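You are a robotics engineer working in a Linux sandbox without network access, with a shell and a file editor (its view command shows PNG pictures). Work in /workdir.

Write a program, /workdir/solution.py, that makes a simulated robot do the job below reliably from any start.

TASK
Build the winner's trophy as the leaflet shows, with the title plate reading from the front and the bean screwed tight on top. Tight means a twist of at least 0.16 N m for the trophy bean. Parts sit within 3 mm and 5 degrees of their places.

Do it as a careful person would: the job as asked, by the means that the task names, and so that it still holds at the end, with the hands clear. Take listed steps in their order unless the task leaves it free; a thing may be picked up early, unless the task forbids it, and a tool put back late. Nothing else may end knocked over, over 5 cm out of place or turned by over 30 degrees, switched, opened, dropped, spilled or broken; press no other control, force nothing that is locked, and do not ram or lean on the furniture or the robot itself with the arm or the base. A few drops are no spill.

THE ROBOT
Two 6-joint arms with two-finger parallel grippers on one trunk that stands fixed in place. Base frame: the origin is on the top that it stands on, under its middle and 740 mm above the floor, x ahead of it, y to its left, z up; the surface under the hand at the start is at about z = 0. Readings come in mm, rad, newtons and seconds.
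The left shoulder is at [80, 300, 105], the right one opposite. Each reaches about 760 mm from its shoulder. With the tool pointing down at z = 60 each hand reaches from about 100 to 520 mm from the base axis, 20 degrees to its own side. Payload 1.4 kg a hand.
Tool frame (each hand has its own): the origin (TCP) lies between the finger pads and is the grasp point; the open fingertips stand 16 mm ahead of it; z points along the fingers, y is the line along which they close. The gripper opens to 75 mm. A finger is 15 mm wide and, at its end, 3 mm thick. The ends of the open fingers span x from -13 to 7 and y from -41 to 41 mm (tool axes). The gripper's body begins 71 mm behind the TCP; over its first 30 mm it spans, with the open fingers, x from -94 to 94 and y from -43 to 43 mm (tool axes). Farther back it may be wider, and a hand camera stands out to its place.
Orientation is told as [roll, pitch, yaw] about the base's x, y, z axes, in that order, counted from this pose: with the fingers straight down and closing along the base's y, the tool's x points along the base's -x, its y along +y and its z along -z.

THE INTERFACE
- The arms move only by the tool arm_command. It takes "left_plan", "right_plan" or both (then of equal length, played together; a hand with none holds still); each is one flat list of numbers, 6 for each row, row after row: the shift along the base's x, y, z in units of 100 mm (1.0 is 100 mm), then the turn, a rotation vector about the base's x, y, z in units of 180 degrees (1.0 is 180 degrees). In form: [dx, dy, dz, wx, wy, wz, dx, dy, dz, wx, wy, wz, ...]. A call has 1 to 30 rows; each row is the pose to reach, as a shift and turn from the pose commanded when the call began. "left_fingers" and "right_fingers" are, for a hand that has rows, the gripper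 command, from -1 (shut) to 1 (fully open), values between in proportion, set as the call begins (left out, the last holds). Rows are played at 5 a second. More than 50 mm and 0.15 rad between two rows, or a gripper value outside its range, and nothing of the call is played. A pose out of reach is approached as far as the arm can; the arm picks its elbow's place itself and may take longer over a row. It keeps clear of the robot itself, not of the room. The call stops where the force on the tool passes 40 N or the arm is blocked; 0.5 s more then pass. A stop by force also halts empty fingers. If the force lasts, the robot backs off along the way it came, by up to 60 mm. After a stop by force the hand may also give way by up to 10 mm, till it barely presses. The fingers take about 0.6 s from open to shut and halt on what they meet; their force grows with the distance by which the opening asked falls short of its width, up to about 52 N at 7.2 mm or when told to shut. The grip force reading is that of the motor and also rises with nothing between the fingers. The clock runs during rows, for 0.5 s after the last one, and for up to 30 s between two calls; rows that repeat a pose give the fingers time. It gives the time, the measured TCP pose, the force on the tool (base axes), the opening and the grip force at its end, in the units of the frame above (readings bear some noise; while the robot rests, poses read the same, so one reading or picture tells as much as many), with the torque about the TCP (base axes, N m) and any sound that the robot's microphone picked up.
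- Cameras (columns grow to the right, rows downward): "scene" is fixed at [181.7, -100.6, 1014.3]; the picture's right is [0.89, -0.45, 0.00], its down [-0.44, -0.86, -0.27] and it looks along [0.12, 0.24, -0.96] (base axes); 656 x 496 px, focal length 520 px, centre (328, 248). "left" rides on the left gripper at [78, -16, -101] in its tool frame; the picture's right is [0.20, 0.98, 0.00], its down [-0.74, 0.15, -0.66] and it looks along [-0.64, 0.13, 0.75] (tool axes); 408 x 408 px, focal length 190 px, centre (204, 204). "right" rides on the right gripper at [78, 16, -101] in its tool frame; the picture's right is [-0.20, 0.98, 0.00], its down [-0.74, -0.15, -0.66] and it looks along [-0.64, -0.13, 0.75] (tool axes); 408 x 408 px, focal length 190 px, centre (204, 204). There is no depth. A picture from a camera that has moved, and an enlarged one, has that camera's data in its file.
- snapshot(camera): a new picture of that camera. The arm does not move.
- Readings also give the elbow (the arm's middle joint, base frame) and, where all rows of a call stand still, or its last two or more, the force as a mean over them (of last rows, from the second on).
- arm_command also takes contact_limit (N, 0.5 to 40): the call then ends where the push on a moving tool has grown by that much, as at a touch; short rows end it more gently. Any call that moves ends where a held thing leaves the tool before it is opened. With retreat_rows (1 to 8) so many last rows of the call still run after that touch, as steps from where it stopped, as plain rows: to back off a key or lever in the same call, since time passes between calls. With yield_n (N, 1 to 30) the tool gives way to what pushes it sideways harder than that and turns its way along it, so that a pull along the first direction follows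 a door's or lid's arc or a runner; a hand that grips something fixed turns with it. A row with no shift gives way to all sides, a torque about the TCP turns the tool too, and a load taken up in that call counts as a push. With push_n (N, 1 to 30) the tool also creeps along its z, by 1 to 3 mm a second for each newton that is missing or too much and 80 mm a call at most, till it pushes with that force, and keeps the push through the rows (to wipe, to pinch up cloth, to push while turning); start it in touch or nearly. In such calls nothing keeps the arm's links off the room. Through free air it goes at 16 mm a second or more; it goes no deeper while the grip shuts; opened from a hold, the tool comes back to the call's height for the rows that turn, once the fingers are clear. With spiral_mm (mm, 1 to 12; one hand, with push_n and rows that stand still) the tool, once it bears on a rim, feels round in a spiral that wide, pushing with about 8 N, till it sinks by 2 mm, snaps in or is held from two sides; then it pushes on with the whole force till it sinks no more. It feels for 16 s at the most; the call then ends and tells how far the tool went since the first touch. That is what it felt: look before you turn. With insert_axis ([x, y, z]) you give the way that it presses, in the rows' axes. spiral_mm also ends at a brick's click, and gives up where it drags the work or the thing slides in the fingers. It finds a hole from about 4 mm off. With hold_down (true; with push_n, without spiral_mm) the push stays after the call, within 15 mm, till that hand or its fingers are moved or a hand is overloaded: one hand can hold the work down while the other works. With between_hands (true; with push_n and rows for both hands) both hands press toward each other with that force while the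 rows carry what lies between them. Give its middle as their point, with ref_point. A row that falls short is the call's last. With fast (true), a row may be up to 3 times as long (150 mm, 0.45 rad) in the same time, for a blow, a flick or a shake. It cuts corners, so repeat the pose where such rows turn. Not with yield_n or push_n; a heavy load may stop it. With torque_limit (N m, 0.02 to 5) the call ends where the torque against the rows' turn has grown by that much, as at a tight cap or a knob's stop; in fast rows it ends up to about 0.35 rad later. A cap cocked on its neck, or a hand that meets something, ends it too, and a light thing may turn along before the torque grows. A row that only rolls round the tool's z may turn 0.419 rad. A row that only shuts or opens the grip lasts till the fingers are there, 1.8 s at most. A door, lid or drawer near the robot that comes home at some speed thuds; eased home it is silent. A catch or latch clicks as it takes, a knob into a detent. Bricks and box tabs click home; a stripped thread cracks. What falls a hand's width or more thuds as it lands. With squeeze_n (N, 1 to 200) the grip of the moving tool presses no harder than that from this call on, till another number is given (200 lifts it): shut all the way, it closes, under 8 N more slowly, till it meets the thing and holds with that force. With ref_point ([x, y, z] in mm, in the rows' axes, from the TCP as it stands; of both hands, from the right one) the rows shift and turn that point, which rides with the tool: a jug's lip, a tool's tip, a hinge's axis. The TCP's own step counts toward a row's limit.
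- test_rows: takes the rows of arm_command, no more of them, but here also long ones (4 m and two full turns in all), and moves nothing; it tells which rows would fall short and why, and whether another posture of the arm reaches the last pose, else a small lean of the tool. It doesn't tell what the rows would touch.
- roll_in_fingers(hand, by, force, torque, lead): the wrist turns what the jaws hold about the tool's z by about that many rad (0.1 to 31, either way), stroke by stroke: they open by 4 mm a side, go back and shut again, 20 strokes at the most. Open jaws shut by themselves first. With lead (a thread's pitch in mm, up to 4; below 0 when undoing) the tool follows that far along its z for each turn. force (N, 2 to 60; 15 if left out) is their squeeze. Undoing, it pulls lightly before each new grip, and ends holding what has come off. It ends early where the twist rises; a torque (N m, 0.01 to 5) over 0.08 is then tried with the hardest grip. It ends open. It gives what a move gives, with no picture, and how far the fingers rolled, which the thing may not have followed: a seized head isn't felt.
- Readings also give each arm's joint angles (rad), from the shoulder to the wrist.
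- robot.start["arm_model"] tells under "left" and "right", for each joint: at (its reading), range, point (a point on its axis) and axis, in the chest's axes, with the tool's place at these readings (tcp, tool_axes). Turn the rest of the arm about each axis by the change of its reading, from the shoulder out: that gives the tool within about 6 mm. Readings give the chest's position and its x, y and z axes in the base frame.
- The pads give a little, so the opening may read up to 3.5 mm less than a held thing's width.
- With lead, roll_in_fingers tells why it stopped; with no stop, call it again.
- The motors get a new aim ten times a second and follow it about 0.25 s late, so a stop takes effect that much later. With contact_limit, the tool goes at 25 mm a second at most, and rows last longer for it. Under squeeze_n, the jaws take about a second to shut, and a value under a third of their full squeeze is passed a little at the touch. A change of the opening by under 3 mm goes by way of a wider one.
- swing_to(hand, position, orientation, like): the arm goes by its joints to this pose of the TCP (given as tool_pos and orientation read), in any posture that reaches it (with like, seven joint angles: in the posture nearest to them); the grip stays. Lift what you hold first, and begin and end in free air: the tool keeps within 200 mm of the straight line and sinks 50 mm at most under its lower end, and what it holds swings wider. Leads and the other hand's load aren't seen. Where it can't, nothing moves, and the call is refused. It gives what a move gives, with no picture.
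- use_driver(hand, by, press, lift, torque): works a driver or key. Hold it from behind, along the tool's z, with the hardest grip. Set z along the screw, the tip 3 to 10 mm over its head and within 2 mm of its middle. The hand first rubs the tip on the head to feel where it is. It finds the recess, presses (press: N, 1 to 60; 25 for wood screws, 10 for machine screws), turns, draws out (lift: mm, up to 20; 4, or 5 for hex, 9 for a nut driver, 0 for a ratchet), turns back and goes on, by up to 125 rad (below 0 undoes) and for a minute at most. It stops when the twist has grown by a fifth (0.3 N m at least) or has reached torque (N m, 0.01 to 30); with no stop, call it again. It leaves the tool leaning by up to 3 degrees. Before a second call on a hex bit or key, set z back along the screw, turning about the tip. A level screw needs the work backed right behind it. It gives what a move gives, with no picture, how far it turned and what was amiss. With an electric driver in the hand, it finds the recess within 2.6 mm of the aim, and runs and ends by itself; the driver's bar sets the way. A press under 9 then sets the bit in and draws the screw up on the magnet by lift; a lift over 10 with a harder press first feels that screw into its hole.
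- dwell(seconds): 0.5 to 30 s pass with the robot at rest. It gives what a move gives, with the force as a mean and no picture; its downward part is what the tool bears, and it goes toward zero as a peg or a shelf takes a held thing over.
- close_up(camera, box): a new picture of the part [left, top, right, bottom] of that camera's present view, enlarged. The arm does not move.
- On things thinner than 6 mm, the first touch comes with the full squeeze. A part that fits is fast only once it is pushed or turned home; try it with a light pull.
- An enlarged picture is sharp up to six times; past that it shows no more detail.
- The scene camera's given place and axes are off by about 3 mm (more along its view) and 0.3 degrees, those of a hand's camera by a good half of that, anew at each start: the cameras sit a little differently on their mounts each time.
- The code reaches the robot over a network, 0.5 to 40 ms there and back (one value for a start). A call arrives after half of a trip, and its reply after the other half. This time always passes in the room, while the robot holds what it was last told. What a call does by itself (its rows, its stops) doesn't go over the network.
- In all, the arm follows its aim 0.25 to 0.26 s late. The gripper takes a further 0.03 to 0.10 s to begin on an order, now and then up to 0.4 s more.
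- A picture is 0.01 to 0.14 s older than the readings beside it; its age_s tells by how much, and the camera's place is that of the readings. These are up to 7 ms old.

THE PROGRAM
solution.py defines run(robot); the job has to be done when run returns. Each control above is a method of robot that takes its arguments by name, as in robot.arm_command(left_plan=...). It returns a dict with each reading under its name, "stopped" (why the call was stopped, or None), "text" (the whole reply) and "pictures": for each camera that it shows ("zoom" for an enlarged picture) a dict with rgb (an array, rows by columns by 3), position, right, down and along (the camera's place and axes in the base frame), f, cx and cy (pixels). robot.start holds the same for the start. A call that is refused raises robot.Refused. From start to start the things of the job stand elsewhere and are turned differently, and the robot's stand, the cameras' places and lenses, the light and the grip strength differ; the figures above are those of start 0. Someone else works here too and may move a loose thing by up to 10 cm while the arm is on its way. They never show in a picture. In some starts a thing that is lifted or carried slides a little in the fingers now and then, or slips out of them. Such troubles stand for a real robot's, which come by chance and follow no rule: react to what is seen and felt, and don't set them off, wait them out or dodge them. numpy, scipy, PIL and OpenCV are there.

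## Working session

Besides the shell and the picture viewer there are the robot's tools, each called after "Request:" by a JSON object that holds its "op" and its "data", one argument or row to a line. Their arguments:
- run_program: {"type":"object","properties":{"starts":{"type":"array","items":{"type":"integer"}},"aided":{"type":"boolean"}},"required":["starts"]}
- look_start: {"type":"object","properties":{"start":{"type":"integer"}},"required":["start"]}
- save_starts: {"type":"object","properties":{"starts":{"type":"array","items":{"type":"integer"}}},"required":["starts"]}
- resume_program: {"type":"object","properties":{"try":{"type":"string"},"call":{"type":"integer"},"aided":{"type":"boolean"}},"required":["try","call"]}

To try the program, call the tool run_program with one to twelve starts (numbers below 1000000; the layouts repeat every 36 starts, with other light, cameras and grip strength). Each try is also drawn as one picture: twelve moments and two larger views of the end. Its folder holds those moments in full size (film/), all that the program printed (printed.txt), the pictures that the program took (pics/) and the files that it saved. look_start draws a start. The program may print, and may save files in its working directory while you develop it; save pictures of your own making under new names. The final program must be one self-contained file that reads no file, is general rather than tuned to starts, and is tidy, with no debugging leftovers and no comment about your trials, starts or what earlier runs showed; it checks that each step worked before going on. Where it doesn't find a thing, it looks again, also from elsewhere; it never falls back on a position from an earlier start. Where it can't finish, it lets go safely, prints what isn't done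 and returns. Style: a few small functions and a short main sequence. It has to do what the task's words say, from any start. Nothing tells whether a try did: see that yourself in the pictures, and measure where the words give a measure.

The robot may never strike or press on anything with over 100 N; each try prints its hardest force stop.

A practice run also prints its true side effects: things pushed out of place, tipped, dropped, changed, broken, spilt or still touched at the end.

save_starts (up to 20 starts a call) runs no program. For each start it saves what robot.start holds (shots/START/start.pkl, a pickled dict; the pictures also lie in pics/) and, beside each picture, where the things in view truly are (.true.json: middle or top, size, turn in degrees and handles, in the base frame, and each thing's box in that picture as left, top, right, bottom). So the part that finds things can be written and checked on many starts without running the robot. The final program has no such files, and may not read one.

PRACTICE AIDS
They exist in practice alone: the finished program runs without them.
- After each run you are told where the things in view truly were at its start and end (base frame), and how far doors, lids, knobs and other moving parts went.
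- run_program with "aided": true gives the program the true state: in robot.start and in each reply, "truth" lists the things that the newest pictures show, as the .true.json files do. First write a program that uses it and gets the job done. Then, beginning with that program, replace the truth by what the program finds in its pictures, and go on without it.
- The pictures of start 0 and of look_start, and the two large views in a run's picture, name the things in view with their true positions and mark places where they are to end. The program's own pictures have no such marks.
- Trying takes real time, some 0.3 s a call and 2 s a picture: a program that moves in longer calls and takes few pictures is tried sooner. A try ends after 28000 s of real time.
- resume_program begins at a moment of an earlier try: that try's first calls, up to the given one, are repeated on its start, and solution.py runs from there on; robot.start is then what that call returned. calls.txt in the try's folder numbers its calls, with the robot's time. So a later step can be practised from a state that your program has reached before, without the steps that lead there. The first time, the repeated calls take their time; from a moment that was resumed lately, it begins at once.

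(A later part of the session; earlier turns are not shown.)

```bash
cd /workdir && cat src/a_geometry.py src/b_shapes.py src/c_arms.py src/d_world.py
```

```text
"""Builds the winner's trophy: the plate into its slot, seven parts onto the rod, the bean on top.

One Kalman filter holds the places of all things together with the errors of the arms and
cameras. Outlines fitted to the pictures feed it, and every move is aimed through it.
Units are mm and rad, poses are 4 x 4 matrices.
"""
import collections
import contextlib
import copy
import itertools
import re
from math import acos, asin, atan2, hypot, pi, radians

import cv2
import numpy as np
from numpy.linalg import inv, norm
from scipy.ndimage import gaussian_filter1d
from scipy.optimize import minimize
from scipy.spatial import ConvexHull
from scipy.spatial.transform import Rotation

# ---------------------------------------------------------------- geometry

X, Y, Z = np.eye(3)


def pose(shift=(0, 0, 0), turn=(0, 0, 0)):
    result = np.eye(4)
    result[:3, :3] = cv2.Rodrigues(np.array(turn, float))[0]
    result[:3, 3] = shift
    return result


def turn_of(frame):
    return Rotation.from_matrix(frame[:3, :3]).as_rotvec()


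def yaw_of(frame):
    return atan2(frame[1, 0], frame[0, 0])


def wrap(angle):
    return (angle + pi) % (2 * pi) - pi


def carry(frame, points):
    return np.asarray(points) @ frame[:3, :3].T + frame[:3, 3]


def raised(frame, height):
    return pose(height * Z) @ frame


def adjoint(frame):
    """Maps a small shift and turn in this frame to the same motion in the base frame."""
    axes, (x, y, z) = frame[:3, :3], frame[:3, 3]
    result = np.kron(np.eye(2), axes)
    result[:3, 3:] = np.array([[0, -z, y], [z, 0, -x], [-y, x, 0]]) @ axes
    return result


def between(start, end, step=30.0, angle=0.1):
    """Poses along the straight way from start (left out) to end."""
    shift, turn = end[:3, 3] - start[:3, 3], turn_of(inv(start) @ end)
    count = int(max(norm(shift) / step, norm(turn) / angle)) + 1
    return [pose(shift * t) @ start @ pose(turn=turn * t) for t in np.arange(1, count + 1) / count]


class Solid:
    """A convex body: its corners, its faces and a ball around it."""

    def __init__(self, points):
        hull = ConvexHull(points)
        self.points = points[hull.vertices]
        self.faces = np.unique(hull.equations.round(5), axis=0)
        self.middle = (points.min(0) + points.max(0)) / 2
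        self.radius = norm(points - self.middle, axis=1).max()

    def heights(self, points):
        return points @ self.faces[:, :3].T + self.faces[:, 3]

    def blocks(self, eye, points, margin):
        """Which of the sight lines from the eye to the points pass through this body."""
        near, far = self.heights(eye) - margin, self.heights(points) - margin
        share = near / (near - far + 1e-9)
        enter = np.where(near > 0, np.where(far < 0, share, 2), 0).max(1)
        return enter < np.where((near <= 0) & (far > 0), share, 1).min(1)


def ring(radius, z, x=0.0, flat=1.0, count=48):
    angle = np.arange(count) * 2 * pi / count
    return np.c_[x + radius * np.cos(angle), flat * radius * np.sin(angle), np.full(count, z)]


def lathe(*profile, **options):
    return Solid(np.vstack([ring(radius, z, **options) for radius, z in profile]))


def corners(xs, ys, zs):
    return np.array(list(itertools.product(xs, ys, zs)), float)


def block(*spans):
    return Solid(corners(*spans))


def clearance(movers, fixed, enough=40.0):
    """A lower bound of the distance between two lists of (solid, frame), told up to `enough`."""
    if not movers or not fixed:
        return enough
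    balls = [np.array([[*carry(f, s.middle), s.radius] for s, f in group]) for group in (movers, fixed)]
    apart = norm(balls[0][:, None, :3] - balls[1][:, :3], axis=2) - balls[0][:, 3:] - balls[1][:, 3]
    for i, j in np.argwhere(apart < enough):
        (a, frame_a), (b, frame_b) = movers[i], fixed[j]
        relative = inv(frame_a) @ frame_b
        gap = b.heights(carry(inv(relative), a.points)).min(0).max()
        if gap < enough:
            enough = min(enough, max(gap, a.heights(carry(relative, b.points)).min(0).max()))
    return enough


# ---------------------------------------------------------------- the things

ROD_X, ROD_TOP, PLINTH_TOP, SLOT_X = 12.0, 211.5, 42.0, -50.0
ORDER = ["foot", "column", "collar", "stem", "saucer", "cup", "lid"]
HEIGHT = dict(foot=18, column=34, collar=12, stem=20, saucer=20, cup=38, lid=17, bean=58, plate=36)
BEAN = [(15.4 * np.cos(t), 34.4 + 23.6 * np.sin(t)) for t in np.linspace(-1.2, 1.5, 12)]
LOOP = np.array([(x, 0, 15.3) for x in range(28, 38, 2)]  # the middle line of the cup's handle
                + [(38 + 7 * np.sin(t), 0, 23.3 - 8 * np.cos(t)) for t in np.linspace(0, pi, 14)]
                + [(x, 0, 31.3) for x in range(36, 28, -2)])
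HANDLE = [(38 + (7 + 2.8 * np.sin(b)) * np.sin(a), 2.8 * np.cos(b), 23.3 - (8 + 2.8 * np.sin(b)) * np.cos(a))
          for a in np.linspace(0, pi, 9) for b in np.linspace(0, pi, 5)]
SOLIDS = dict(
    plinth=[Solid(np.vstack([corners((-x, x), (-y, y), zs) for x, y, zs in
                             ((65, 57, (3, 41)), (64, 58, (3, 41)), (64, 57, (2, PLINTH_TOP)))])),
            block((SLOT_X - 6, SLOT_X + 6), (-50, 50), (PLINTH_TOP, 51)),
            lathe((3.8, PLINTH_TOP), (3.8, 209.8), (2.9, ROD_TOP), x=ROD_X)],
    foot=[lathe((27.2, 0), (28, 0.6), (28, 9.7), (19.3, 14)), lathe((19.3, 14), (17, 18))],
    column=[lathe((14.5, 0), (16.5, 8.5), (17, 17), (16.5, 25.5), (14.5, 34))],
    collar=[lathe((18.5, 0), (21, 2), (21, 10), (18.5, 12))],
    stem=[lathe((12.4, 0), (13, 0.6), (13, 19.4), (12.4, 20))],
    saucer=[lathe((19, 0), (42, 9), (42, 12.2)), lathe((14, 12.2), (14, 19), (13.2, 20))],
    cup=[lathe((15.8, 0), (27, 13.2), (29.3, 37.3), (28.6, 38)), Solid(np.vstack([HANDLE, corners((27,), (-2.3, 2.3), (12.8, 33.8))]))],
    lid=[lathe((28, 0), (29, 1), (29, 4), (12, 7.2)), lathe((12, 7.2), (12, 15.7), (11, 17))],
    bean=[lathe((12, 0), (12, 3), (8.3, 13.2)), lathe(*BEAN, flat=0.77, count=32)],
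    plate=[block((-1.5, 1.5), (-45, 45), (0, 36))],
    rest=[block((-22, 22), (-52, 52), (0, 8)), block((-5.7, 5.7), (-51, 51), (8, 17))],
    leaflet=[Solid(np.vstack([corners((-96, -93), (-210, 210), (0,)), corners((57,), (-210, 210), (265,))]))],
    stand=[lathe((52, 0), (52, 40), count=16), Solid(np.vstack([ring(36, 40, count=8), ring(30, 750, -300, count=8)])),
           block((26, 97), (200, 400), (-9, 2)), block((26, 97), (-400, -200), (-9, 2))])
RIMS = dict(plinth=[corners((SLOT_X - 6, SLOT_X + 6), (-50, 50), (51,)), ring(2.9, ROD_TOP, ROD_X)],
            plate=[corners((-1.5, 1.5), ys, zs) for ys, zs in (((-45, 45), (36,)), ((45,), (0, 36)), ((-45,), (0, 36)))],
            rest=[corners((-22, 22), (-52, 52), (8,)), corners((-5.7, 5.7), (-51, 51), (17,))],
            foot=[ring(4.9, 18), ring(17, 18)],
            column=[ring(14.5, 34), ring(4.7, 34)], collar=[ring(21, 10), ring(5, 12)], stem=[ring(4.7, 20)],
            saucer=[ring(5, 20)], cup=[ring(28.6, 38), ring(26.8, 38)], lid=[ring(4.7, 17), ring(29, 4)])
# How a part that has fallen over lies: along x, with its middle over the origin.
LIES = {name: pose(height * Z, pi / 2 * Y) @ pose(-middle * Z, pi / 2 * Z)
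        for name, height, middle in (("column", 17, 17), ("stem", 13, 10), ("bean", 12, 31))}

# ---------------------------------------------------------------- the arms

SIDE = dict(left=1, right=-1)
OTHER = dict(left="right", right="left")
DOWN = pose(turn=pi * Y)
AXES = (Z, Y, Y, Y, Z, X)
STEPS = [pose(), pose(20 * X), pose(264 * Z, -pi / 2 * Y), pose((245, 0, 60)), pose(74 * X), pose()]
FLANGE = pose(turn=pi / 2 * Y) @ pose((44, 0, 166.3))
LOW = np.array([-2.58, -1.536, 0.29, -1.536, -1.45, -2.06])
HIGH = np.array([2.58, 2.06, 3.054, 1.536, 1.45, 2.06])
FRICTION = np.array([3.3, 10, 7.5, 8, 8.5, 4.5]) / 1000  # how far a motor trails its command
BACKLASH = np.array([3.2, 0.9, 0.3, 0.5, 1.4, 1.2]) / 1000  # how far a link trails its motor
# Spreads of an arm's errors: joint zeros, sag, place of its base, of its tool, and a passing remainder.
ARM_SPREAD = np.r_[[0.01] * 3, [0.035] * 3, [0.008] * 3, [6] * 3, 0.005, 0.012, 0.005, [1.5] * 3, [0.005] * 3,
                   [0.8] * 3, [0.003] * 3]
LINKS = [[lathe((48, -105), (48, 45), count=12)], [block((-38, 38), (-45, 45), (-35, 300))],
         [Solid(np.vstack([corners((-35, 60), (-45, 45), (-35, 95)), corners((280,), (-38, 38), (25, 95))]))],
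         [block((-30, 108), (-36, 36), (-34, 85))], [], []]
PALM = [block((-96, 6), (-43, 43), (-97, -70)), lathe((34, -215), (34, -97), x=-44, count=12),
        block((-94, -70), (-15, 15), (-125, -95))]
TIP = [(16, -4.5, 4.5, 1.6), (15.2, -6, 6.3, 2.7), (-12, -28.7, 7, 6.9)]
ROOT = [(-12, -28.7, 7, 6.9), (-55, -60, 7, 25), (-70, -60, 7, 25)]
SPUR = [(-42, -50, 7, 8), (-56, -96, 7, 14), (-70, -96, 7, 14)]
CORNER = np.array([7.0, 0, 16.0])  # the lowest point of a tilted finger


def finger_piece(sections, side, pad=0.0):
    """From sections of (z, least x, greatest x, thickness)."""
    return Solid(np.vstack([corners(xs, (side * pad, side * (pad + thick)), (z,)) for z, *xs, thick in sections]))


FINGERS = {side: [finger_piece(piece, side) for piece in (TIP, ROOT, SPUR)] for side in (1, -1)}
SOLIDS["fingertips"] = [finger_piece(TIP, side, 37.6) for side in (1, -1)]
LENSES = {hand: [block((68, 100), (-17 * side - 16, -17 * side + 16), (-124, -96)),
                 block((-15, 80), (-24, 24), (-128, -113))] for hand, side in SIDE.items()}


def chain(hand, joints, base=np.eye(4)):
    """The frames of the six links and of the tool."""
    frames = [pose((60, 300 * SIDE[hand], 105)) @ base]
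    for step, axis, angle in zip(STEPS, AXES, joints):
        frames.append(frames[-1] @ step @ pose(turn=axis * angle))
    return frames[1:] + [frames[-1] @ FLANGE]


def joints_for(hand, tool):
    """The joint angles at which the readings give this tool pose, or None."""
    wrist = tool @ inv(FLANGE)
    x, y, z = wrist[:3, 3] - (60, 300 * SIDE[hand], 105)
    swing = atan2(y, x)
    axes = pose(turn=-swing * Z) @ wrist
    pitch = atan2(-axes[2, 0], axes[0, 0])
    out, up = hypot(x, y) - 20 - 74 * np.cos(pitch), z + 74 * np.sin(pitch)
    span, forearm = hypot(out, up), hypot(245, 60)
    if not 15 < span < 264 + forearm - 3:
        return None
    shoulder = atan2(out, up) - acos((264 ** 2 + span ** 2 - forearm ** 2) / (528 * span))
    elbow = pi - acos((264 ** 2 + forearm ** 2 - span ** 2) / (528 * forearm)) + atan2(60, 245)
    return np.array([swing, shoulder, elbow, pitch - shoulder - elbow + pi / 2,
                     asin(np.clip(axes[1, 0], -1, 1)), atan2(-axes[1, 2], axes[1, 1])])


def true_chain(hand, joints, errors):
    """The chain with the arm's errors, and the load on the three joints that sag."""
    frames = chain(hand, joints)
    reach = [frame[:2, 3] @ frames[0][:2, 0] for frame in frames]
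    load = [np.dot([0, 0, 1.4, 0.7, 0.7, 0.4, 0.3], np.subtract(reach, reach[1])) / 800,
            np.dot([0, 0, 0, 0.7, 0.7, 0.4, 0.3], np.subtract(reach, reach[2])) / 500,
            np.dot([0, 0, 0, 0, 0.5, 0.1, 0.3], np.subtract(reach, reach[3])) / 100]
    frames = chain(hand, joints + errors[:6] + np.r_[0, (0.006 + errors[6:9]) * load, 0, 0],
                   pose(errors[9:12], errors[12:15]))
    frames[6] = frames[6] @ pose(*(errors[15:21] + errors[21:]).reshape(2, 3))
    return frames, load


def wrist_out(frames):
    """How far the wrist is in front of the arm's first axis, over which it cannot be steered."""
    return (frames[5] - frames[0])[:2, 3] @ frames[0][:2, 0]


def hand_bodies(hand, tool, opening):
    fingers = [(piece, tool @ pose(side * opening / 2 * Y)) for side in FINGERS for piece in FINGERS[side]]
    return fingers + [(solid, tool) for solid in PALM + LENSES[hand]]


def link_bodies(frames):
    return [(solid, frame) for solids, frame in zip(LINKS, frames) for solid in solids]


def pointing(heading, tilt):
    """The tool closing level, with its fingers tilted from straight down toward the heading."""
    return pose(turn=heading * Z) @ pose(turn=-tilt * Y) @ DOWN


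# ---------------------------------------------------------------- what is known of the world

def spread(shift, turn):
    """Six standard deviations from mm and degrees, each one number or three."""
    return np.r_[np.ones(3) * shift, np.radians(np.ones(3) * turn)]


def tool_reading(reply, hand):
    frame = pose(reply[hand + "_tool_pos"], Rotation.from_euler("xyz", reply[hand + "_orientation"]).as_rotvec())
    return frame @ DOWN


def camera_reading(picture):
    frame = pose(picture["position"])
    frame[:3, :3] = Rotation.from_matrix(np.c_[picture["right"], picture["down"], picture["along"]]).as_matrix()
    return frame


class World:
    """A tree of frames (hands, cameras, things) whose errors one Kalman filter estimates."""

    def __init__(self, start):
        self.state, self.cov = np.zeros(0), np.zeros((0, 0))
        self.slots, self.tree, self.give = {}, {}, {}
        self.found, self.lost, self.hunches, self.grasps = set(), set(), {}, []
        self.motors, self.joints, self.opening = {}, {}, {}
        for hand in SIDE:
            self.renew(hand, ARM_SPREAD)
            mount = inv(tool_reading(start, hand)) @ camera_reading(start["pictures"][hand])
            self.put(hand + " camera", hand, mount, spread((1.1, 1.1, 1.8), 0.2))
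        self.put("scene camera", None, camera_reading(start["pictures"]["scene"]), spread((3, 3, 8), 0.3))
        self.put("stand", None, pose(), spread(0, 0))
        self.read(start)

    def renew(self, name, deviations):
        """Forgets the estimate of a node's error."""
        if name not in self.slots:
            self.slots[name] = len(self.state) + np.arange(len(deviations))
            self.state, self.cov = np.pad(self.state, (0, len(deviations))), np.pad(self.cov, (0, len(deviations)))
        slots = self.slots[name]
        self.state[slots] = self.cov[slots] = self.cov[:, slots] = 0
        self.loosen(name, deviations)

    def loosen(self, name, deviations):
        """Adds doubt: one deviation for each error, or a matrix whose columns are ways to be off."""
        ways = np.diag(deviations) if deviations.ndim == 1 else deviations
        self.cov[np.ix_(self.slots[name], self.slots[name])] += ways @ ways.T

    def put(self, name, parent, place, deviations):
        self.tree[name], self.give[name] = (parent, place), deviations
        self.renew(name, deviations)

    def follow(self, hand, motors):
        """Moves the links after the motors, through the backlash; the passing error fades on the way."""
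        before = self.joints.get(hand, motors)
        self.motors[hand], self.joints[hand] = motors, np.clip(before, motors - BACKLASH, motors + BACKLASH)
        moved = norm(self.joints[hand] - before)
        slots, keep = self.slots[hand][21:], np.exp(-moved / 0.6 - min(0.05, 5 * moved))
        self.state[slots] *= keep
        self.cov[slots] *= keep
        self.cov[:, slots] *= keep
        self.cov[slots, slots] += (1 - keep ** 2) * ARM_SPREAD[21:] ** 2

    def read(self, reply):
        for hand, side in SIDE.items():
            swing, shoulder, _, elbow, pitch, sway, roll = reply[hand + "_joint angles"]
            self.follow(hand, np.array([-side * swing, shoulder, elbow, pitch, side * (sway - pi / 2), -side * roll]))
            self.opening[hand] = reply[hand + "_opening"]

    def links(self, hand, joints=None):
        return true_chain(hand, self.joints[hand] if joints is None else joints, self.state[self.slots[hand]])[0]

    def frame(self, name):
        if name is None:
            return np.eye(4)
        if name in SIDE:
            return self.links(name)[6]
        parent, place = self.tree[name]
        return self.frame(parent) @ place @ pose(*self.state[self.slots[name]].reshape(2, 3))

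    def jacobian(self, name):
        """How the frame moves with each error, as a motion in the base frame."""
        result = np.zeros((6, len(self.state)))
        if name in SIDE:
            frames, load = true_chain(name, self.joints[name], self.state[self.slots[name]])
            hinges = np.array([adjoint(frame)[:, 3:] @ axis for frame, axis in zip(frames, AXES)]).T
            base, tool = adjoint(pose(frames[0][:3, 3])), adjoint(frames[6])
            result[:, self.slots[name]] = np.hstack([hinges, hinges[:, 1:4] * load, base, tool, tool])
        elif name is not None:
            result = self.jacobian(self.parent(name))
            result[:, self.slots[name]] = adjoint(self.frame(name))
        return result

    def doubt(self, name, other, point):
        """The covariance of a point of one frame as seen from another."""
        motion = adjoint(pose(-point))[:3] @ (self.jacobian(name) - self.jacobian(other))
        return motion @ self.cov @ motion.T

    def gain(self, motion, info, trust=1.0):
        cross = self.cov @ motion.T / trust
        return cross @ inv(np.eye(len(info)) + info @ motion @ cross)

    def learn(self, name, camera, motion, info, pull):
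        """The Kalman update. A surprise is put down to the thing having shifted or to the arm's play."""
        hand = self.parent(camera)
        for share in 0.15 * 1.5 ** np.arange(8):
            if pull @ motion @ (self.gain(motion, info, 0.01) - self.gain(motion, info)) @ pull < 13:
                break
            self.loosen(name, share * self.give[name])
            if hand:
                self.loosen(hand, 2 * share * ARM_SPREAD * (np.arange(len(ARM_SPREAD)) >= 21))
        gain = self.gain(motion, info)
        self.state = self.state + gain @ pull
        cov = self.cov - gain @ info @ motion @ self.cov
        self.cov = (cov + cov.T) / 2

    def solve(self, hand, tool, margin=0.03):
        """The joint readings that truly bring the tool to this pose, or None."""
        aim = tool
        for _ in range(4):
            joints = joints_for(hand, aim)
            if joints is None:
                return None
            aim = tool @ inv(self.links(hand, joints)[6]) @ aim
        low = LOW + margin * np.array([1, 1, 8, 1, 1, 1])  # a nearly straight elbow has no reach to spare
        return joints if (joints > low).all() and (joints < HIGH - margin).all() else None

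    def parent(self, name):
        return self.tree[name][0] if name in self.tree else None

    def things(self, parent=...):
        return [name for name in SOLIDS if name in self.tree and parent in (..., self.parent(name))]

    def bodies(self, names):
        return [(solid, frame) for name in names for frame in [self.frame(name)] for solid in SOLIDS[name]]

    def arm_bodies(self, hand, joints=None):
        frames = self.links(hand, joints)
        return hand_bodies(hand, frames[6], self.opening[hand]) + link_bodies(frames)
```

```bash
cd /workdir && cat src/e_outlines.py src/f_recognising.py
```

```text
# ---------------------------------------------------------------- fitting outlines

CHANNELS = np.array([[1 / 3, 1.0, -0.6], [1 / 3, 0, 1.2], [1 / 3, -1.0, -0.6]], np.float32)


class View:
    """One picture, good for as long as its camera has not moved."""

    def __init__(self, world, camera, picture):
        self.world, self.camera, self.rgb = world, camera + " camera", picture["rgb"]
        self.focal, self.centre = picture["f"], np.array([picture["cx"], picture["cy"]])
        self.size = np.array(self.rgb.shape[1::-1])
        self.colour = self.rgb.astype(np.float32) @ CHANNELS

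    def project(self, points):
        """Pixels and depths of points in the base frame."""
        local = carry(inv(self.world.frame(self.camera)), points)
        return local[..., :2] / np.maximum(local[..., 2:], 1) * self.focal + self.centre, local[..., 2]

    def ground(self, pixels, height=0.0):
        """Where the sight lines through these pixels come down to that height."""
        frame = self.world.frame(self.camera)
        rays = np.c_[(pixels - self.centre) / self.focal, np.ones(len(pixels))] @ frame[:3, :3].T
        return frame[:3, 3] + rays * (height - frame[2, 3]) / np.minimum(rays[:, 2:], -0.01)

    def within(self, pixels, border=3):
        return ((pixels > border) & (pixels < self.size - border)).all(-1)

    def slopes(self, points):
        """How the pixels change with the points: n x 2 x 3."""
        pixels, depth = self.project(points)
        axes = self.world.frame(self.camera)[:3, :3].T
        return (self.focal * axes[:2] - (pixels - self.centre)[..., None] * axes[2]) / depth[:, None, None]


def hidden(eye, points, bodies, margin):
    """Which points some body hides from the eye."""
    result = np.zeros(len(points), bool)
    rays = (points - eye) / norm(points - eye, axis=1, keepdims=True)
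    for solid, frame in bodies:
        middle = carry(frame, solid.middle) - eye
        near = (norm(np.cross(rays, middle), axis=1) < solid.radius + abs(margin)) & ~result
        if near.any() and solid.heights(carry(inv(frame), eye)).max() > margin:
            result[near] = solid.blocks(carry(inv(frame), eye), carry(inv(frame), points[near]), margin)
    return result


def border(view, points, step):
    """Points along the picture's outline of a convex shape, with their outward normals."""
    pixels, depth = view.project(points)
    if depth.min() < 10 or np.abs(pixels).max() > 2e4:
        return np.zeros((0, 3)), np.zeros((0, 2))
    a = cv2.convexHull(pixels.astype(np.float32), returnPoints=False).ravel()
    b = np.roll(a, -1)
    sides = pixels[b] - pixels[a]
    ends = np.r_[0, np.cumsum(norm(sides, axis=1))]
    marks = np.arange(step / 2, ends[-1], step)
    side = np.searchsorted(ends, marks) - 1
    length = np.diff(ends)[side, None]
    share = (marks - ends[side])[:, None] / length
    keep = view.within(pixels[a[side]] + share * sides[side])
    near, far = (1 - share) / depth[a[side], None], share / depth[b[side], None]
    spots = (near * points[a[side]] + far * points[b[side]]) / (near + far)
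    return spots[keep], (sides[side, ::-1] * (1, -1) / length)[keep]


def outline(view, name, step=5):
    """The visible edges of a thing: points in its own frame, and their normals in the picture."""
    world = view.world
    frame, eye = world.frame(name), world.frame(view.camera)[:3, 3]
    own, found = world.bodies([name]), []
    shapes = [(solid.points, [body for body in own if body[0] is not solid], 0.4) for solid, _ in own]
    for points, rest, margin in shapes + [(rim, own, -0.3) for rim in RIMS.get(name, [])]:
        spots, normals = border(view, carry(frame, points), step)
        found.append(np.c_[spots, normals][~hidden(eye, spots, rest, margin)])
    found = np.vstack(found)
    if name == "fingertips":
        found = found[carry(inv(frame), found[:, :3])[:, 2] > -3]
    else:
        found = found[~hidden(eye, found[:, :3], world.bodies(n for n in world.things() if n != name), 0.7)]
        found = found[~hidden(eye, found[:, :3], world.arm_bodies("left") + world.arm_bodies("right"), 1.2)]
    return carry(inv(frame), found[:, :3]), found[:, 3:]


def on_edge(view, pixels, normals, scale):
    """From 0 to 1: how clearly the picture has an edge across each normal, at a scale of so many pixels."""
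    blurred = cv2.GaussianBlur(view.colour, (0, 0), 0.6 + 0.7 * scale)
    weight = scale / (blurred[..., :1] + 25) / 8
    a, b = (cv2.remap(cv2.Sobel(blurred, -1, *order) * weight, np.float32(pixels - 0.5), None, cv2.INTER_LINEAR)
            for order in ((1, 0), (0, 1)))
    nu, nv = np.float32(normals[..., :1]), np.float32(normals[..., 1:])
    edge = np.maximum(norm(a * nu + b * nv, axis=2) - norm(b * nu - a * nv, axis=2), 0) * view.within(pixels)
    return edge / (edge + 0.04)


def handle_votes(view):
    """For each whole degree by which the cup may be turned on the plinth, how well its handle shows there."""
    world = view.world
    frame, eye = pose(world.frame("cup")[:3, 3], turn_of(world.frame("plinth"))), world.frame(view.camera)[:3, 3]
    lines = np.array([carry(frame @ pose(turn=radians(degrees) * Z), LOOP) for degrees in range(360)])
    out = np.cross(np.gradient(lines, axis=1), lines - eye)
    out *= 2.8 / norm(out, axis=2, keepdims=True)
    points = np.hstack([lines + out, lines - out])
    pixels, depth = view.project(points)
    normals = pixels - np.roll(pixels, len(LOOP), axis=1)
    screens = world.bodies(name for name in ("cup", "saucer", "lid") if name in world.tree)
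    screens = screens[:1] + screens[2:] + world.arm_bodies("left") + world.arm_bodies("right")
    shown = view.within(pixels) & ~hidden(eye, points.reshape(-1, 3), screens, 0).reshape(depth.shape)
    edges = on_edge(view, pixels, normals / norm(normals, axis=2, keepdims=True), 0.27 * view.focal / depth.mean())
    return ((edges - 0.3) * shown).sum(1)


def best_shift(view, pixels, normals, doubt):
    """The shift in the picture, within its doubt, that lays the outline on the strongest edges."""
    reach = np.minimum(3.5 * np.sqrt(np.diag(doubt)) + 4, 150)
    stride = max(1.0, reach.max() / 30)
    shifts = np.stack(np.meshgrid(*[np.arange(-r, r, stride) for r in reach]), -1).reshape(-1, 2)
    few = slice(None, None, len(pixels) // 150 + 1)
    far = np.einsum("ni,ij,nj->n", shifts, inv(doubt + 4 * np.eye(2)), shifts)
    return shifts[np.argmax(on_edge(view, pixels[few] + shifts[:, None], normals[few], stride).mean(1) - 0.006 * far)]


def nearest_edges(view, pixels, normals, width):
    """For each outline point the offset of the likeliest edge along its normal, and that edge's strength."""
    offsets = np.arange(-3 * width - 2, 3 * width + 2.1, 0.5)
    line = pixels[:, None] + offsets[:, None] * normals[:, None] - 0.5
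    profile = sum(cv2.remap(view.colour, (line + k * normals[:, None, ::-1] * (1, -1)).astype(np.float32), None,
                            cv2.INTER_LINEAR, borderMode=cv2.BORDER_REPLICATE) for k in range(-2, 3)) / 5
    slope = norm(gaussian_filter1d(profile, 2.2, axis=1, order=1, mode="nearest"), axis=2)
    slope *= 2 / (profile[..., 0].mean(1, keepdims=True) + 25)
    before, here, after = slope[:, :-2], slope[:, 1:-1], slope[:, 2:]
    strength = here ** 2 / (here ** 2 + 0.025 ** 2) * ((here >= before) & (here > after))
    choice = (strength * here ** 0.3 * np.exp(-offsets[1:-1] ** 2 / (2 * width ** 2))).argmax(1)
    before, here, after, strength = (a[np.arange(len(pixels)), choice] for a in (before, here, after, strength))
    return offsets[choice + 1] + np.clip((before - after) / (before - 2 * here + after - 1e-9), -1, 1) / 4, strength


def agreement(normals, good):
    """The share of an outline that lies on edges, in the direction in which it is worst."""
    weights = (normals @ np.linalg.eigh(normals.T @ normals)[1]) ** 2
    return ((good @ weights + 4 * good.mean()) / (weights.sum(0) + 4)).min()


def pixel_rows(view, points, normals, middle):
    """How far outline points move along their normals for a small shift and turn about the middle."""
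    pull = np.einsum("ni,nij->nj", normals, view.slopes(points))
    return np.c_[pull, np.cross(points - middle, pull)]


def fit(view, name, needed=0.6):
    """Lays a thing's outline on the picture and, if it sits well, lets the filter learn from that.

    Gives the share of the outline that lies on edges, or 0 if too little of it is in sight.
    """
    world = view.world
    spots, normals = outline(view, name)
    if len(spots) < 12:
        return 0.0
    points = carry(world.frame(name), spots)
    middle = points.mean(0)
    slope, ray = view.slopes(middle[None])[0], middle - world.frame(view.camera)[:3, 3]
    per_mm = norm(slope[0])
    doubt = slope @ world.doubt(name, view.camera, middle) @ slope.T + per_mm ** 2 * np.eye(2)
    shift = best_shift(view, view.project(points)[0], normals, 2 * doubt)
    warp = pixel_rows(view, points, normals, middle)
    warp -= normals @ np.linalg.lstsq(normals, warp)[0]
    # Each picture has errors of its own, most of all in the distance that it tells by size.
    by_size = hypot(0.25, 0.08 * per_mm) / (np.std(warp[:, :3] @ ray) + 1)
    noise = np.r_[spread(hypot(0.15, 0.3 / per_mm), 0.2), by_size]
    world.renew("picture", noise)
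    prior, finest, width = world.state.copy(), 1.5 * max(1, per_mm / 4), 0
    for count in itertools.count():
        if count % 3 == 1:
            spots, normals = outline(view, name)
            if len(spots) < 12:
                world.state = prior
                return 0.0
        motion = adjoint(pose(-middle)) @ (world.jacobian(name) - world.jacobian(view.camera))
        if count == 0:
            doubt = np.sqrt(((warp @ motion @ world.cov) * (warp @ motion)).sum(1).max())
            width = np.clip(3 * doubt, 3 * finest, 10 * finest)
        own = world.slots["picture"]
        motion[:, own] = np.c_[np.eye(6), np.r_[ray, 0, 0, 0]]
        points = carry(world.frame(name), spots)
        rows = pixel_rows(view, points, normals, middle)
        lead = shift * (count == 0) + normals * (rows @ motion[:, own] @ world.state[own])[:, None]
        offset, strength = nearest_edges(view, view.project(points)[0] + lead, normals, width)
        weight = strength / (1 + (offset / (0.8 * width)) ** 2) ** 2
        weight *= min(1, 20 / (weight.sum() + 1e-9)) / (0.35 * min(width, 3 * finest)) ** 2
        miss = offset + normals @ shift * (count == 0) + rows @ (motion @ (world.state - prior))
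        evidence = motion, rows.T @ (rows * weight[:, None]), rows.T @ (weight * miss)
        world.state = prior + world.gain(*evidence[:2], trust=0.15) @ evidence[2]
        if width == finest:
            break
        width = max(0.85 * width, finest)
    world.state, share = prior, agreement(normals, (np.abs(offset) < 0.8 * width) & (strength > 0.4))
    if share >= needed:
        world.loosen("picture", 8 * (1 - share) * noise)
        world.learn(name, view.camera, *evidence)
    return share


# ---------------------------------------------------------------- recognising things

# Warmth, redness and lightness, as logarithms counted from the blue of the table.
TINTS = dict(plinth=(0.23, 0, -0.5), leaflet=(0.36, 0, 0.4), rest=(0.9, -0.2, -0.3), foot=(1.2, -0.6, -0.4),
             column=(0.55, 0.1, -0.6), collar=(0.2, 0, -0.1), stem=(1.0, 1.1, -0.6), saucer=(1.2, -0.6, -0.3),
             cup=(1.4, -0.6, -0.7), lid=(0.42, -0.05, 0.5), bean=(1.1, -0.15, -0.9))
FIRST_YAWS = dict(plinth=np.arange(4) * pi / 2, leaflet=[0], rest=[-0.8, 0, 0.8], cup=np.arange(8) * pi / 4,
                  bean=np.arange(3) * pi / 3)
MARBLE_TOP = corners((-65, 65), (-58, 58), (PLINTH_TOP,))  # the plinth's sides mirror the table
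SLOT_RAILS = corners((SLOT_X - 4, SLOT_X + 4), np.linspace(-45, 45, 7), (50,))
Guess = collections.namedtuple("Guess", "score name place in_sight")


class Segments:
    """What stands out from the table in one picture, as patches at several levels of contrast, largest first."""

    def __init__(self, view):
        self.view, self.free, self.patches = view, self.open_table(view), []
        if self.free.sum() < 500:
            return
        logs = np.log(cv2.GaussianBlur(view.rgb.astype(np.float32), (0, 0), 1) + 8)
        self.tints = logs @ np.float32([[1, 1, 1 / 3], [0, -2, 1 / 3], [-1, 1, 1 / 3]])
        sample = self.tints[self.free][::7]
        self.tints -= np.median(sample[sample[:, 0] <= np.median(sample[:, 0])], axis=0)
        contrast = (self.tints[..., 0] + 0.3 * np.clip(self.tints[..., 2], 0, 0.6)) * self.free
        for level in (0.13, 0.22, 0.4, 0.65):
            for contour in cv2.findContours(np.uint8(contrast > level), cv2.RETR_EXTERNAL, cv2.CHAIN_APPROX_SIMPLE)[0]:
                if cv2.contourArea(contour) > 30:
                    self.patches.append((cv2.drawContours(0 * np.uint8(self.free), [contour], 0, 1, -1) > 0) & self.free)
        self.patches.sort(key=lambda patch: -patch.sum())

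    @staticmethod
    def open_table(view):
        """Which pixels look at the table, past the robot and what it has built; for a lost part, past the others too."""
        world, shape = view.world, view.size[::-1] // 4
        ground = view.ground(np.indices(shape)[::-1].reshape(2, -1).T * 4.0 + 2)
        robot = world.arm_bodies("left") + world.arm_bodies("right")
        robot += world.bodies(["stand"] + world.things("left") + world.things("right"))
        robot += world.bodies(world.things("plinth") if "plinth" in world.found else [])
        robot += world.bodies(world.found & set(world.things(None)) - {"plinth", "leaflet"} if world.lost else [])
        free = (np.abs(ground[:, :2] - (350, 0)) < (400, 780)).all(1)
        free[free] = ~hidden(world.frame(view.camera)[:3, 3], ground[free], robot, 2.5)
        return free.reshape(shape).repeat(4, 0).repeat(4, 1)

    def share_on(self, mask, points):
        pixels = self.view.project(points)[0]
        columns, rows = pixels[self.view.within(pixels)].astype(int).T
        return mask[rows, columns].sum() / len(points)

    def match(self, patch, name, stance, turning):
        """Slides and turns a thing till its picture covers the patch best: the overlap and the place."""
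        view, body = self.view, SOLIDS[name][0]
        shapes, to_camera = shapes_of(view.world, name), inv(view.world.frame(view.camera))
        left, top, width, height = cv2.boundingRect(np.uint8(patch))
        low = np.maximum((left - width // 2 - 4, top - height // 2 - 4), 0)
        window = np.s_[low[1]:top + 3 * height // 2 + 4, low[0]:left + 3 * width // 2 + 4]
        patch, free = patch[window], self.free[window]

        def place(x, y, turn=0.0):
            return pose((x, y, 0), turn / body.radius * Z) @ stance

        def drawn(shapes, values):
            mask, frame = np.zeros(patch.shape, np.uint8), to_camera @ place(*values)
            for points in shapes:
                local = carry(frame, points)
                pixels = local[:, :2] / np.maximum(local[:, 2:], 20) * view.focal + view.centre - low - 0.5
                cv2.fillConvexPoly(mask, cv2.convexHull(np.int32(8 * pixels)), 1, shift=3)
            return mask.view(bool) & free

        def overlap(values):
            whole = drawn(shapes, values)
            sure = drawn([MARBLE_TOP], values) if name == "plinth" else whole
            return np.count_nonzero(whole & patch) / np.count_nonzero(sure | patch)

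        height = 40 if name == "leaflet" else carry(stance, body.middle)[2]
        first = np.r_[view.ground(np.argwhere(patch).mean(0)[None, ::-1] + low, height)[0, :2], [0] * turning]
        if overlap(first) < 0.3:
            return 0.0, None
        simplex = first + body.radius / 3 * np.eye(len(first) + 1, len(first))
        best = minimize(lambda values: -overlap(values), first, method="Nelder-Mead",
                        options=dict(initial_simplex=simplex, xatol=body.radius / 50, fatol=0.01))
        return -best.fun, place(*best.x)

    def guesses(self, patch):
        """What a patch may be, by its colour and shape."""
        world, tint = self.view.world, np.median(self.tints[patch], axis=0)
        spot = self.view.ground(np.argwhere(patch).mean(0)[None, ::-1], PLINTH_TOP + 10)[0]
        for name, usual in TINTS.items():
            leeway, base = 0.08 + 0.35 * hypot(*usual[:2]), SOLIDS[name][0].points
            oddness = norm((tint - usual) / (leeway, 0.6 * leeway, 0.5))
            for stance, turning in stances(world, name, spot) if oddness < 2 and not world.parent(name) else []:
                overlap, place = self.match(patch, name, stance, turning)
                if overlap < 0.55 or name == "leaflet" and place[0, 0] < 0.7:
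                    continue
                in_sight = self.share_on(self.free, carry(place, base[base[:, 2] < 60]))
                if name == "plinth":
                    in_sight = 1.5 * min(in_sight, self.share_on(self.tints[..., 0] > 0.45, carry(place, SLOT_RAILS)))
                if in_sight > 0.45:
                    yield Guess(overlap - 0.05 * oddness ** 2, name, place, in_sight)


def stances(world, name, spot):
    """The poses in which a thing is looked for, but for its place, each with whether its yaw shows.

    A part that was lost may have fallen over, and may lie on the plinth.
    """
    standing = [(pose(turn=yaw * Z), name in FIRST_YAWS) for yaw in FIRST_YAWS.get(name, [0])]
    if name not in world.lost:
        return standing
    yaws = (np.arange(8 if name == "bean" else 4) - 1.5) * pi / 4  # the others look alike from both ends
    lying = [(pose(turn=yaw * Z) @ LIES[name], True) for yaw in yaws if name in LIES]
    on_plinth = (np.abs(carry(inv(world.frame("plinth")), spot)[:2]) < (66, 59)).all()
    return [(raised(frame, PLINTH_TOP * on_plinth), turning) for frame, turning in standing + lying]


def shapes_of(world, name):
    """The corners of a thing's bodies and of what it carries, in its own frame."""
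    carried = [(solid.points, inv(world.frame(name)) @ frame) for solid, frame in world.bodies(world.things(name))]
    if name == "rest" and "plate" not in world.tree:
        carried = [(SOLIDS["plate"][0].points, pose(8 * Z))]
    return [solid.points for solid in SOLIDS[name]] + [carry(frame, points) for points, frame in carried]


def level(place, shift, turn):
    """Ways in which a thing may be off, given along the base's axes."""
    return adjoint(pose(turn=-turn_of(place))) * spread(shift, turn)


def book_loose(world, name, place):
    world.found.add(name)
    world.lost.discard(name)
    world.put(name, None, place, level(place, (4, 4, 0.1), (0.1, 0.1, 3)))


def book_found(world, name, place):
    """Enters a thing as newly seen. The plate stands in its rest with its face toward the robot."""
    if name == "rest":
        place = place @ pose(turn=pi * Z * (place[0, 0] < 0))
        if "plate" not in world.tree:
            world.put("plate", "rest", pose(8 * Z), spread((0.3, 0.7, 0.2), (0.1, 1, 0.2)))
    book_loose(world, name, place)
    world.loosen(name, spread((40, 40, 8), (3, 3, 4)) if name == "leaflet" else level(place, (40, 40, 0), (0, 0, 4)))


def pin(view, name, place):
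    """Tells the filter in which direction the camera saw a thing. Gives False, and does not, if that is too far off."""
    world, point = view.world, view.world.frame(name)[:3, 3]
    across = np.linalg.svd(place[None, :3, 3] - world.frame(view.camera)[:3, 3])[2][1:] / 3
    off, doubt = across @ (place[:3, 3] - point), across @ world.doubt(name, view.camera, point) @ across.T
    turn = inv(place) @ world.frame(name)
    yaw = wrap(yaw_of(turn) * (2 if name in ("rest", "bean") else 1))
    if off @ inv(doubt + np.eye(2)) @ off > 16 or turn[2, 2] < 0.97 or name in FIRST_YAWS and abs(yaw) > 0.25:
        return False
    rows = np.c_[across, np.zeros((2, 3))]
    motion = adjoint(pose(-point)) @ (world.jacobian(name) - world.jacobian(view.camera))
    world.learn(name, view.camera, motion, rows.T @ rows, rows.T @ off)
    return True


def trial(view, guess):
    """How well a guess's outline fits, tried on a copy of the filter and with some freedom in distance."""
    view = copy.copy(view)
    view.world = copy.deepcopy(view.world)
    book_found(view.world, guess.name, guess.place)
    view.world.loosen(guess.name, level(guess.place, (0, 0, 6), (1, 1, 0)))
    pin(view, guess.name, guess.place)
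    return fit(view, guess.name, needed=2)


def alike(guess, other):
    turn = inv(guess.place) @ other.place
    lean = abs(turn[2, 2]) if guess.name in ("column", "stem") else turn[2, 2]
    return (guess.name == other.name and lean > 0.8 and abs(guess.place - other.place)[2, 3] < 1
            and (guess.name != "plinth" or turn[0, 0] > 0.8))


def see_leaflet(view, place, merit):
    """The leaflet is seldom seen whole, so the best of its sightings counts."""
    world = view.world
    if merit > world.hunches.get("leaflet", [0])[0]:
        world.hunches["leaflet"] = merit, place[:3, 3]
        if merit > 1.6:
            book_found(world, "leaflet", place)
            pin(view, "leaflet", place)
            fit(view, "leaflet", 0.75)
    return "leaflet" if merit > 1.6 else None


def recognise(view, point):
    """Enters the thing that an enlarged picture shows in front of a point, and gives its name.

    A thing that is not shown beyond doubt is only kept as a hunch.
    """
    world, segments, tried = view.world, Segments(view), []
    central = [patch for patch in segments.patches if segments.share_on(patch, point[None])]
    found = sorted((guess for patch in central for guess in segments.guesses(patch)), key=lambda guess: -guess.score)
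    for guess in found:
        if guess.score > found[0].score - 0.15 and not any(alike(guess, other) for _, other in tried):
            tried.append((guess.score + trial(view, guess), guess))
    tried.sort(key=lambda entry: -entry[0])
    note('tried',' '.join('%s%s %.2f %.2f %.0f s%.1f|'%(g.name,'~'*int(g.place[2,2]<.7)+'^'*int(carry(g.place,SOLIDS[g.name][0].points)[:,2].min()>35),g.score,t-g.score,yaw_of(g.place)*57.3,g.in_sight) for t,g in tried))
    if not tried or tried[0][0] < 1.2:
        return None
    merit, (score, name, place, in_sight) = tried[0]
    if name == "leaflet":
        return see_leaflet(view, place, merit - 0.15 * (in_sight < 0.85))
    handle_unclear = name == "cup" and any(guess.name == name and guess.score > score - 0.012
                                           and (guess.place.T @ place)[0, 0] < 0.9 for guess in found)
    enough = max([score + 0.65 if name == "plinth" else 1.3] + [rival for rival, _ in tried[1:]]) + 0.1
    if merit < enough or in_sight < (0.65 if name in world.lost else 0.85) or handle_unclear:
        if merit > world.hunches.get(name, [0])[0]:
            world.hunches[name] = merit, place[:3, 3]
        return None
    if name not in world.found or not pin(view, name, place):
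        book_found(world, name, place)
        pin(view, name, place)
    fit(view, name, 0.75)
    return name


def lose(world, name):
    """Notes that a thing is no longer where it was believed to be."""
    point = world.frame(name)[:3, 3] * (1, 1, 0)
    if world.parent(name):
        world.put(name, None, pose(point), spread(0, 0))
    world.found.discard(name)
    world.hunches.pop(name, None)
    if name != "plinth":
        world.hunches[name] = 0, point
    if name in HEIGHT:
        world.lost.add(name)
```

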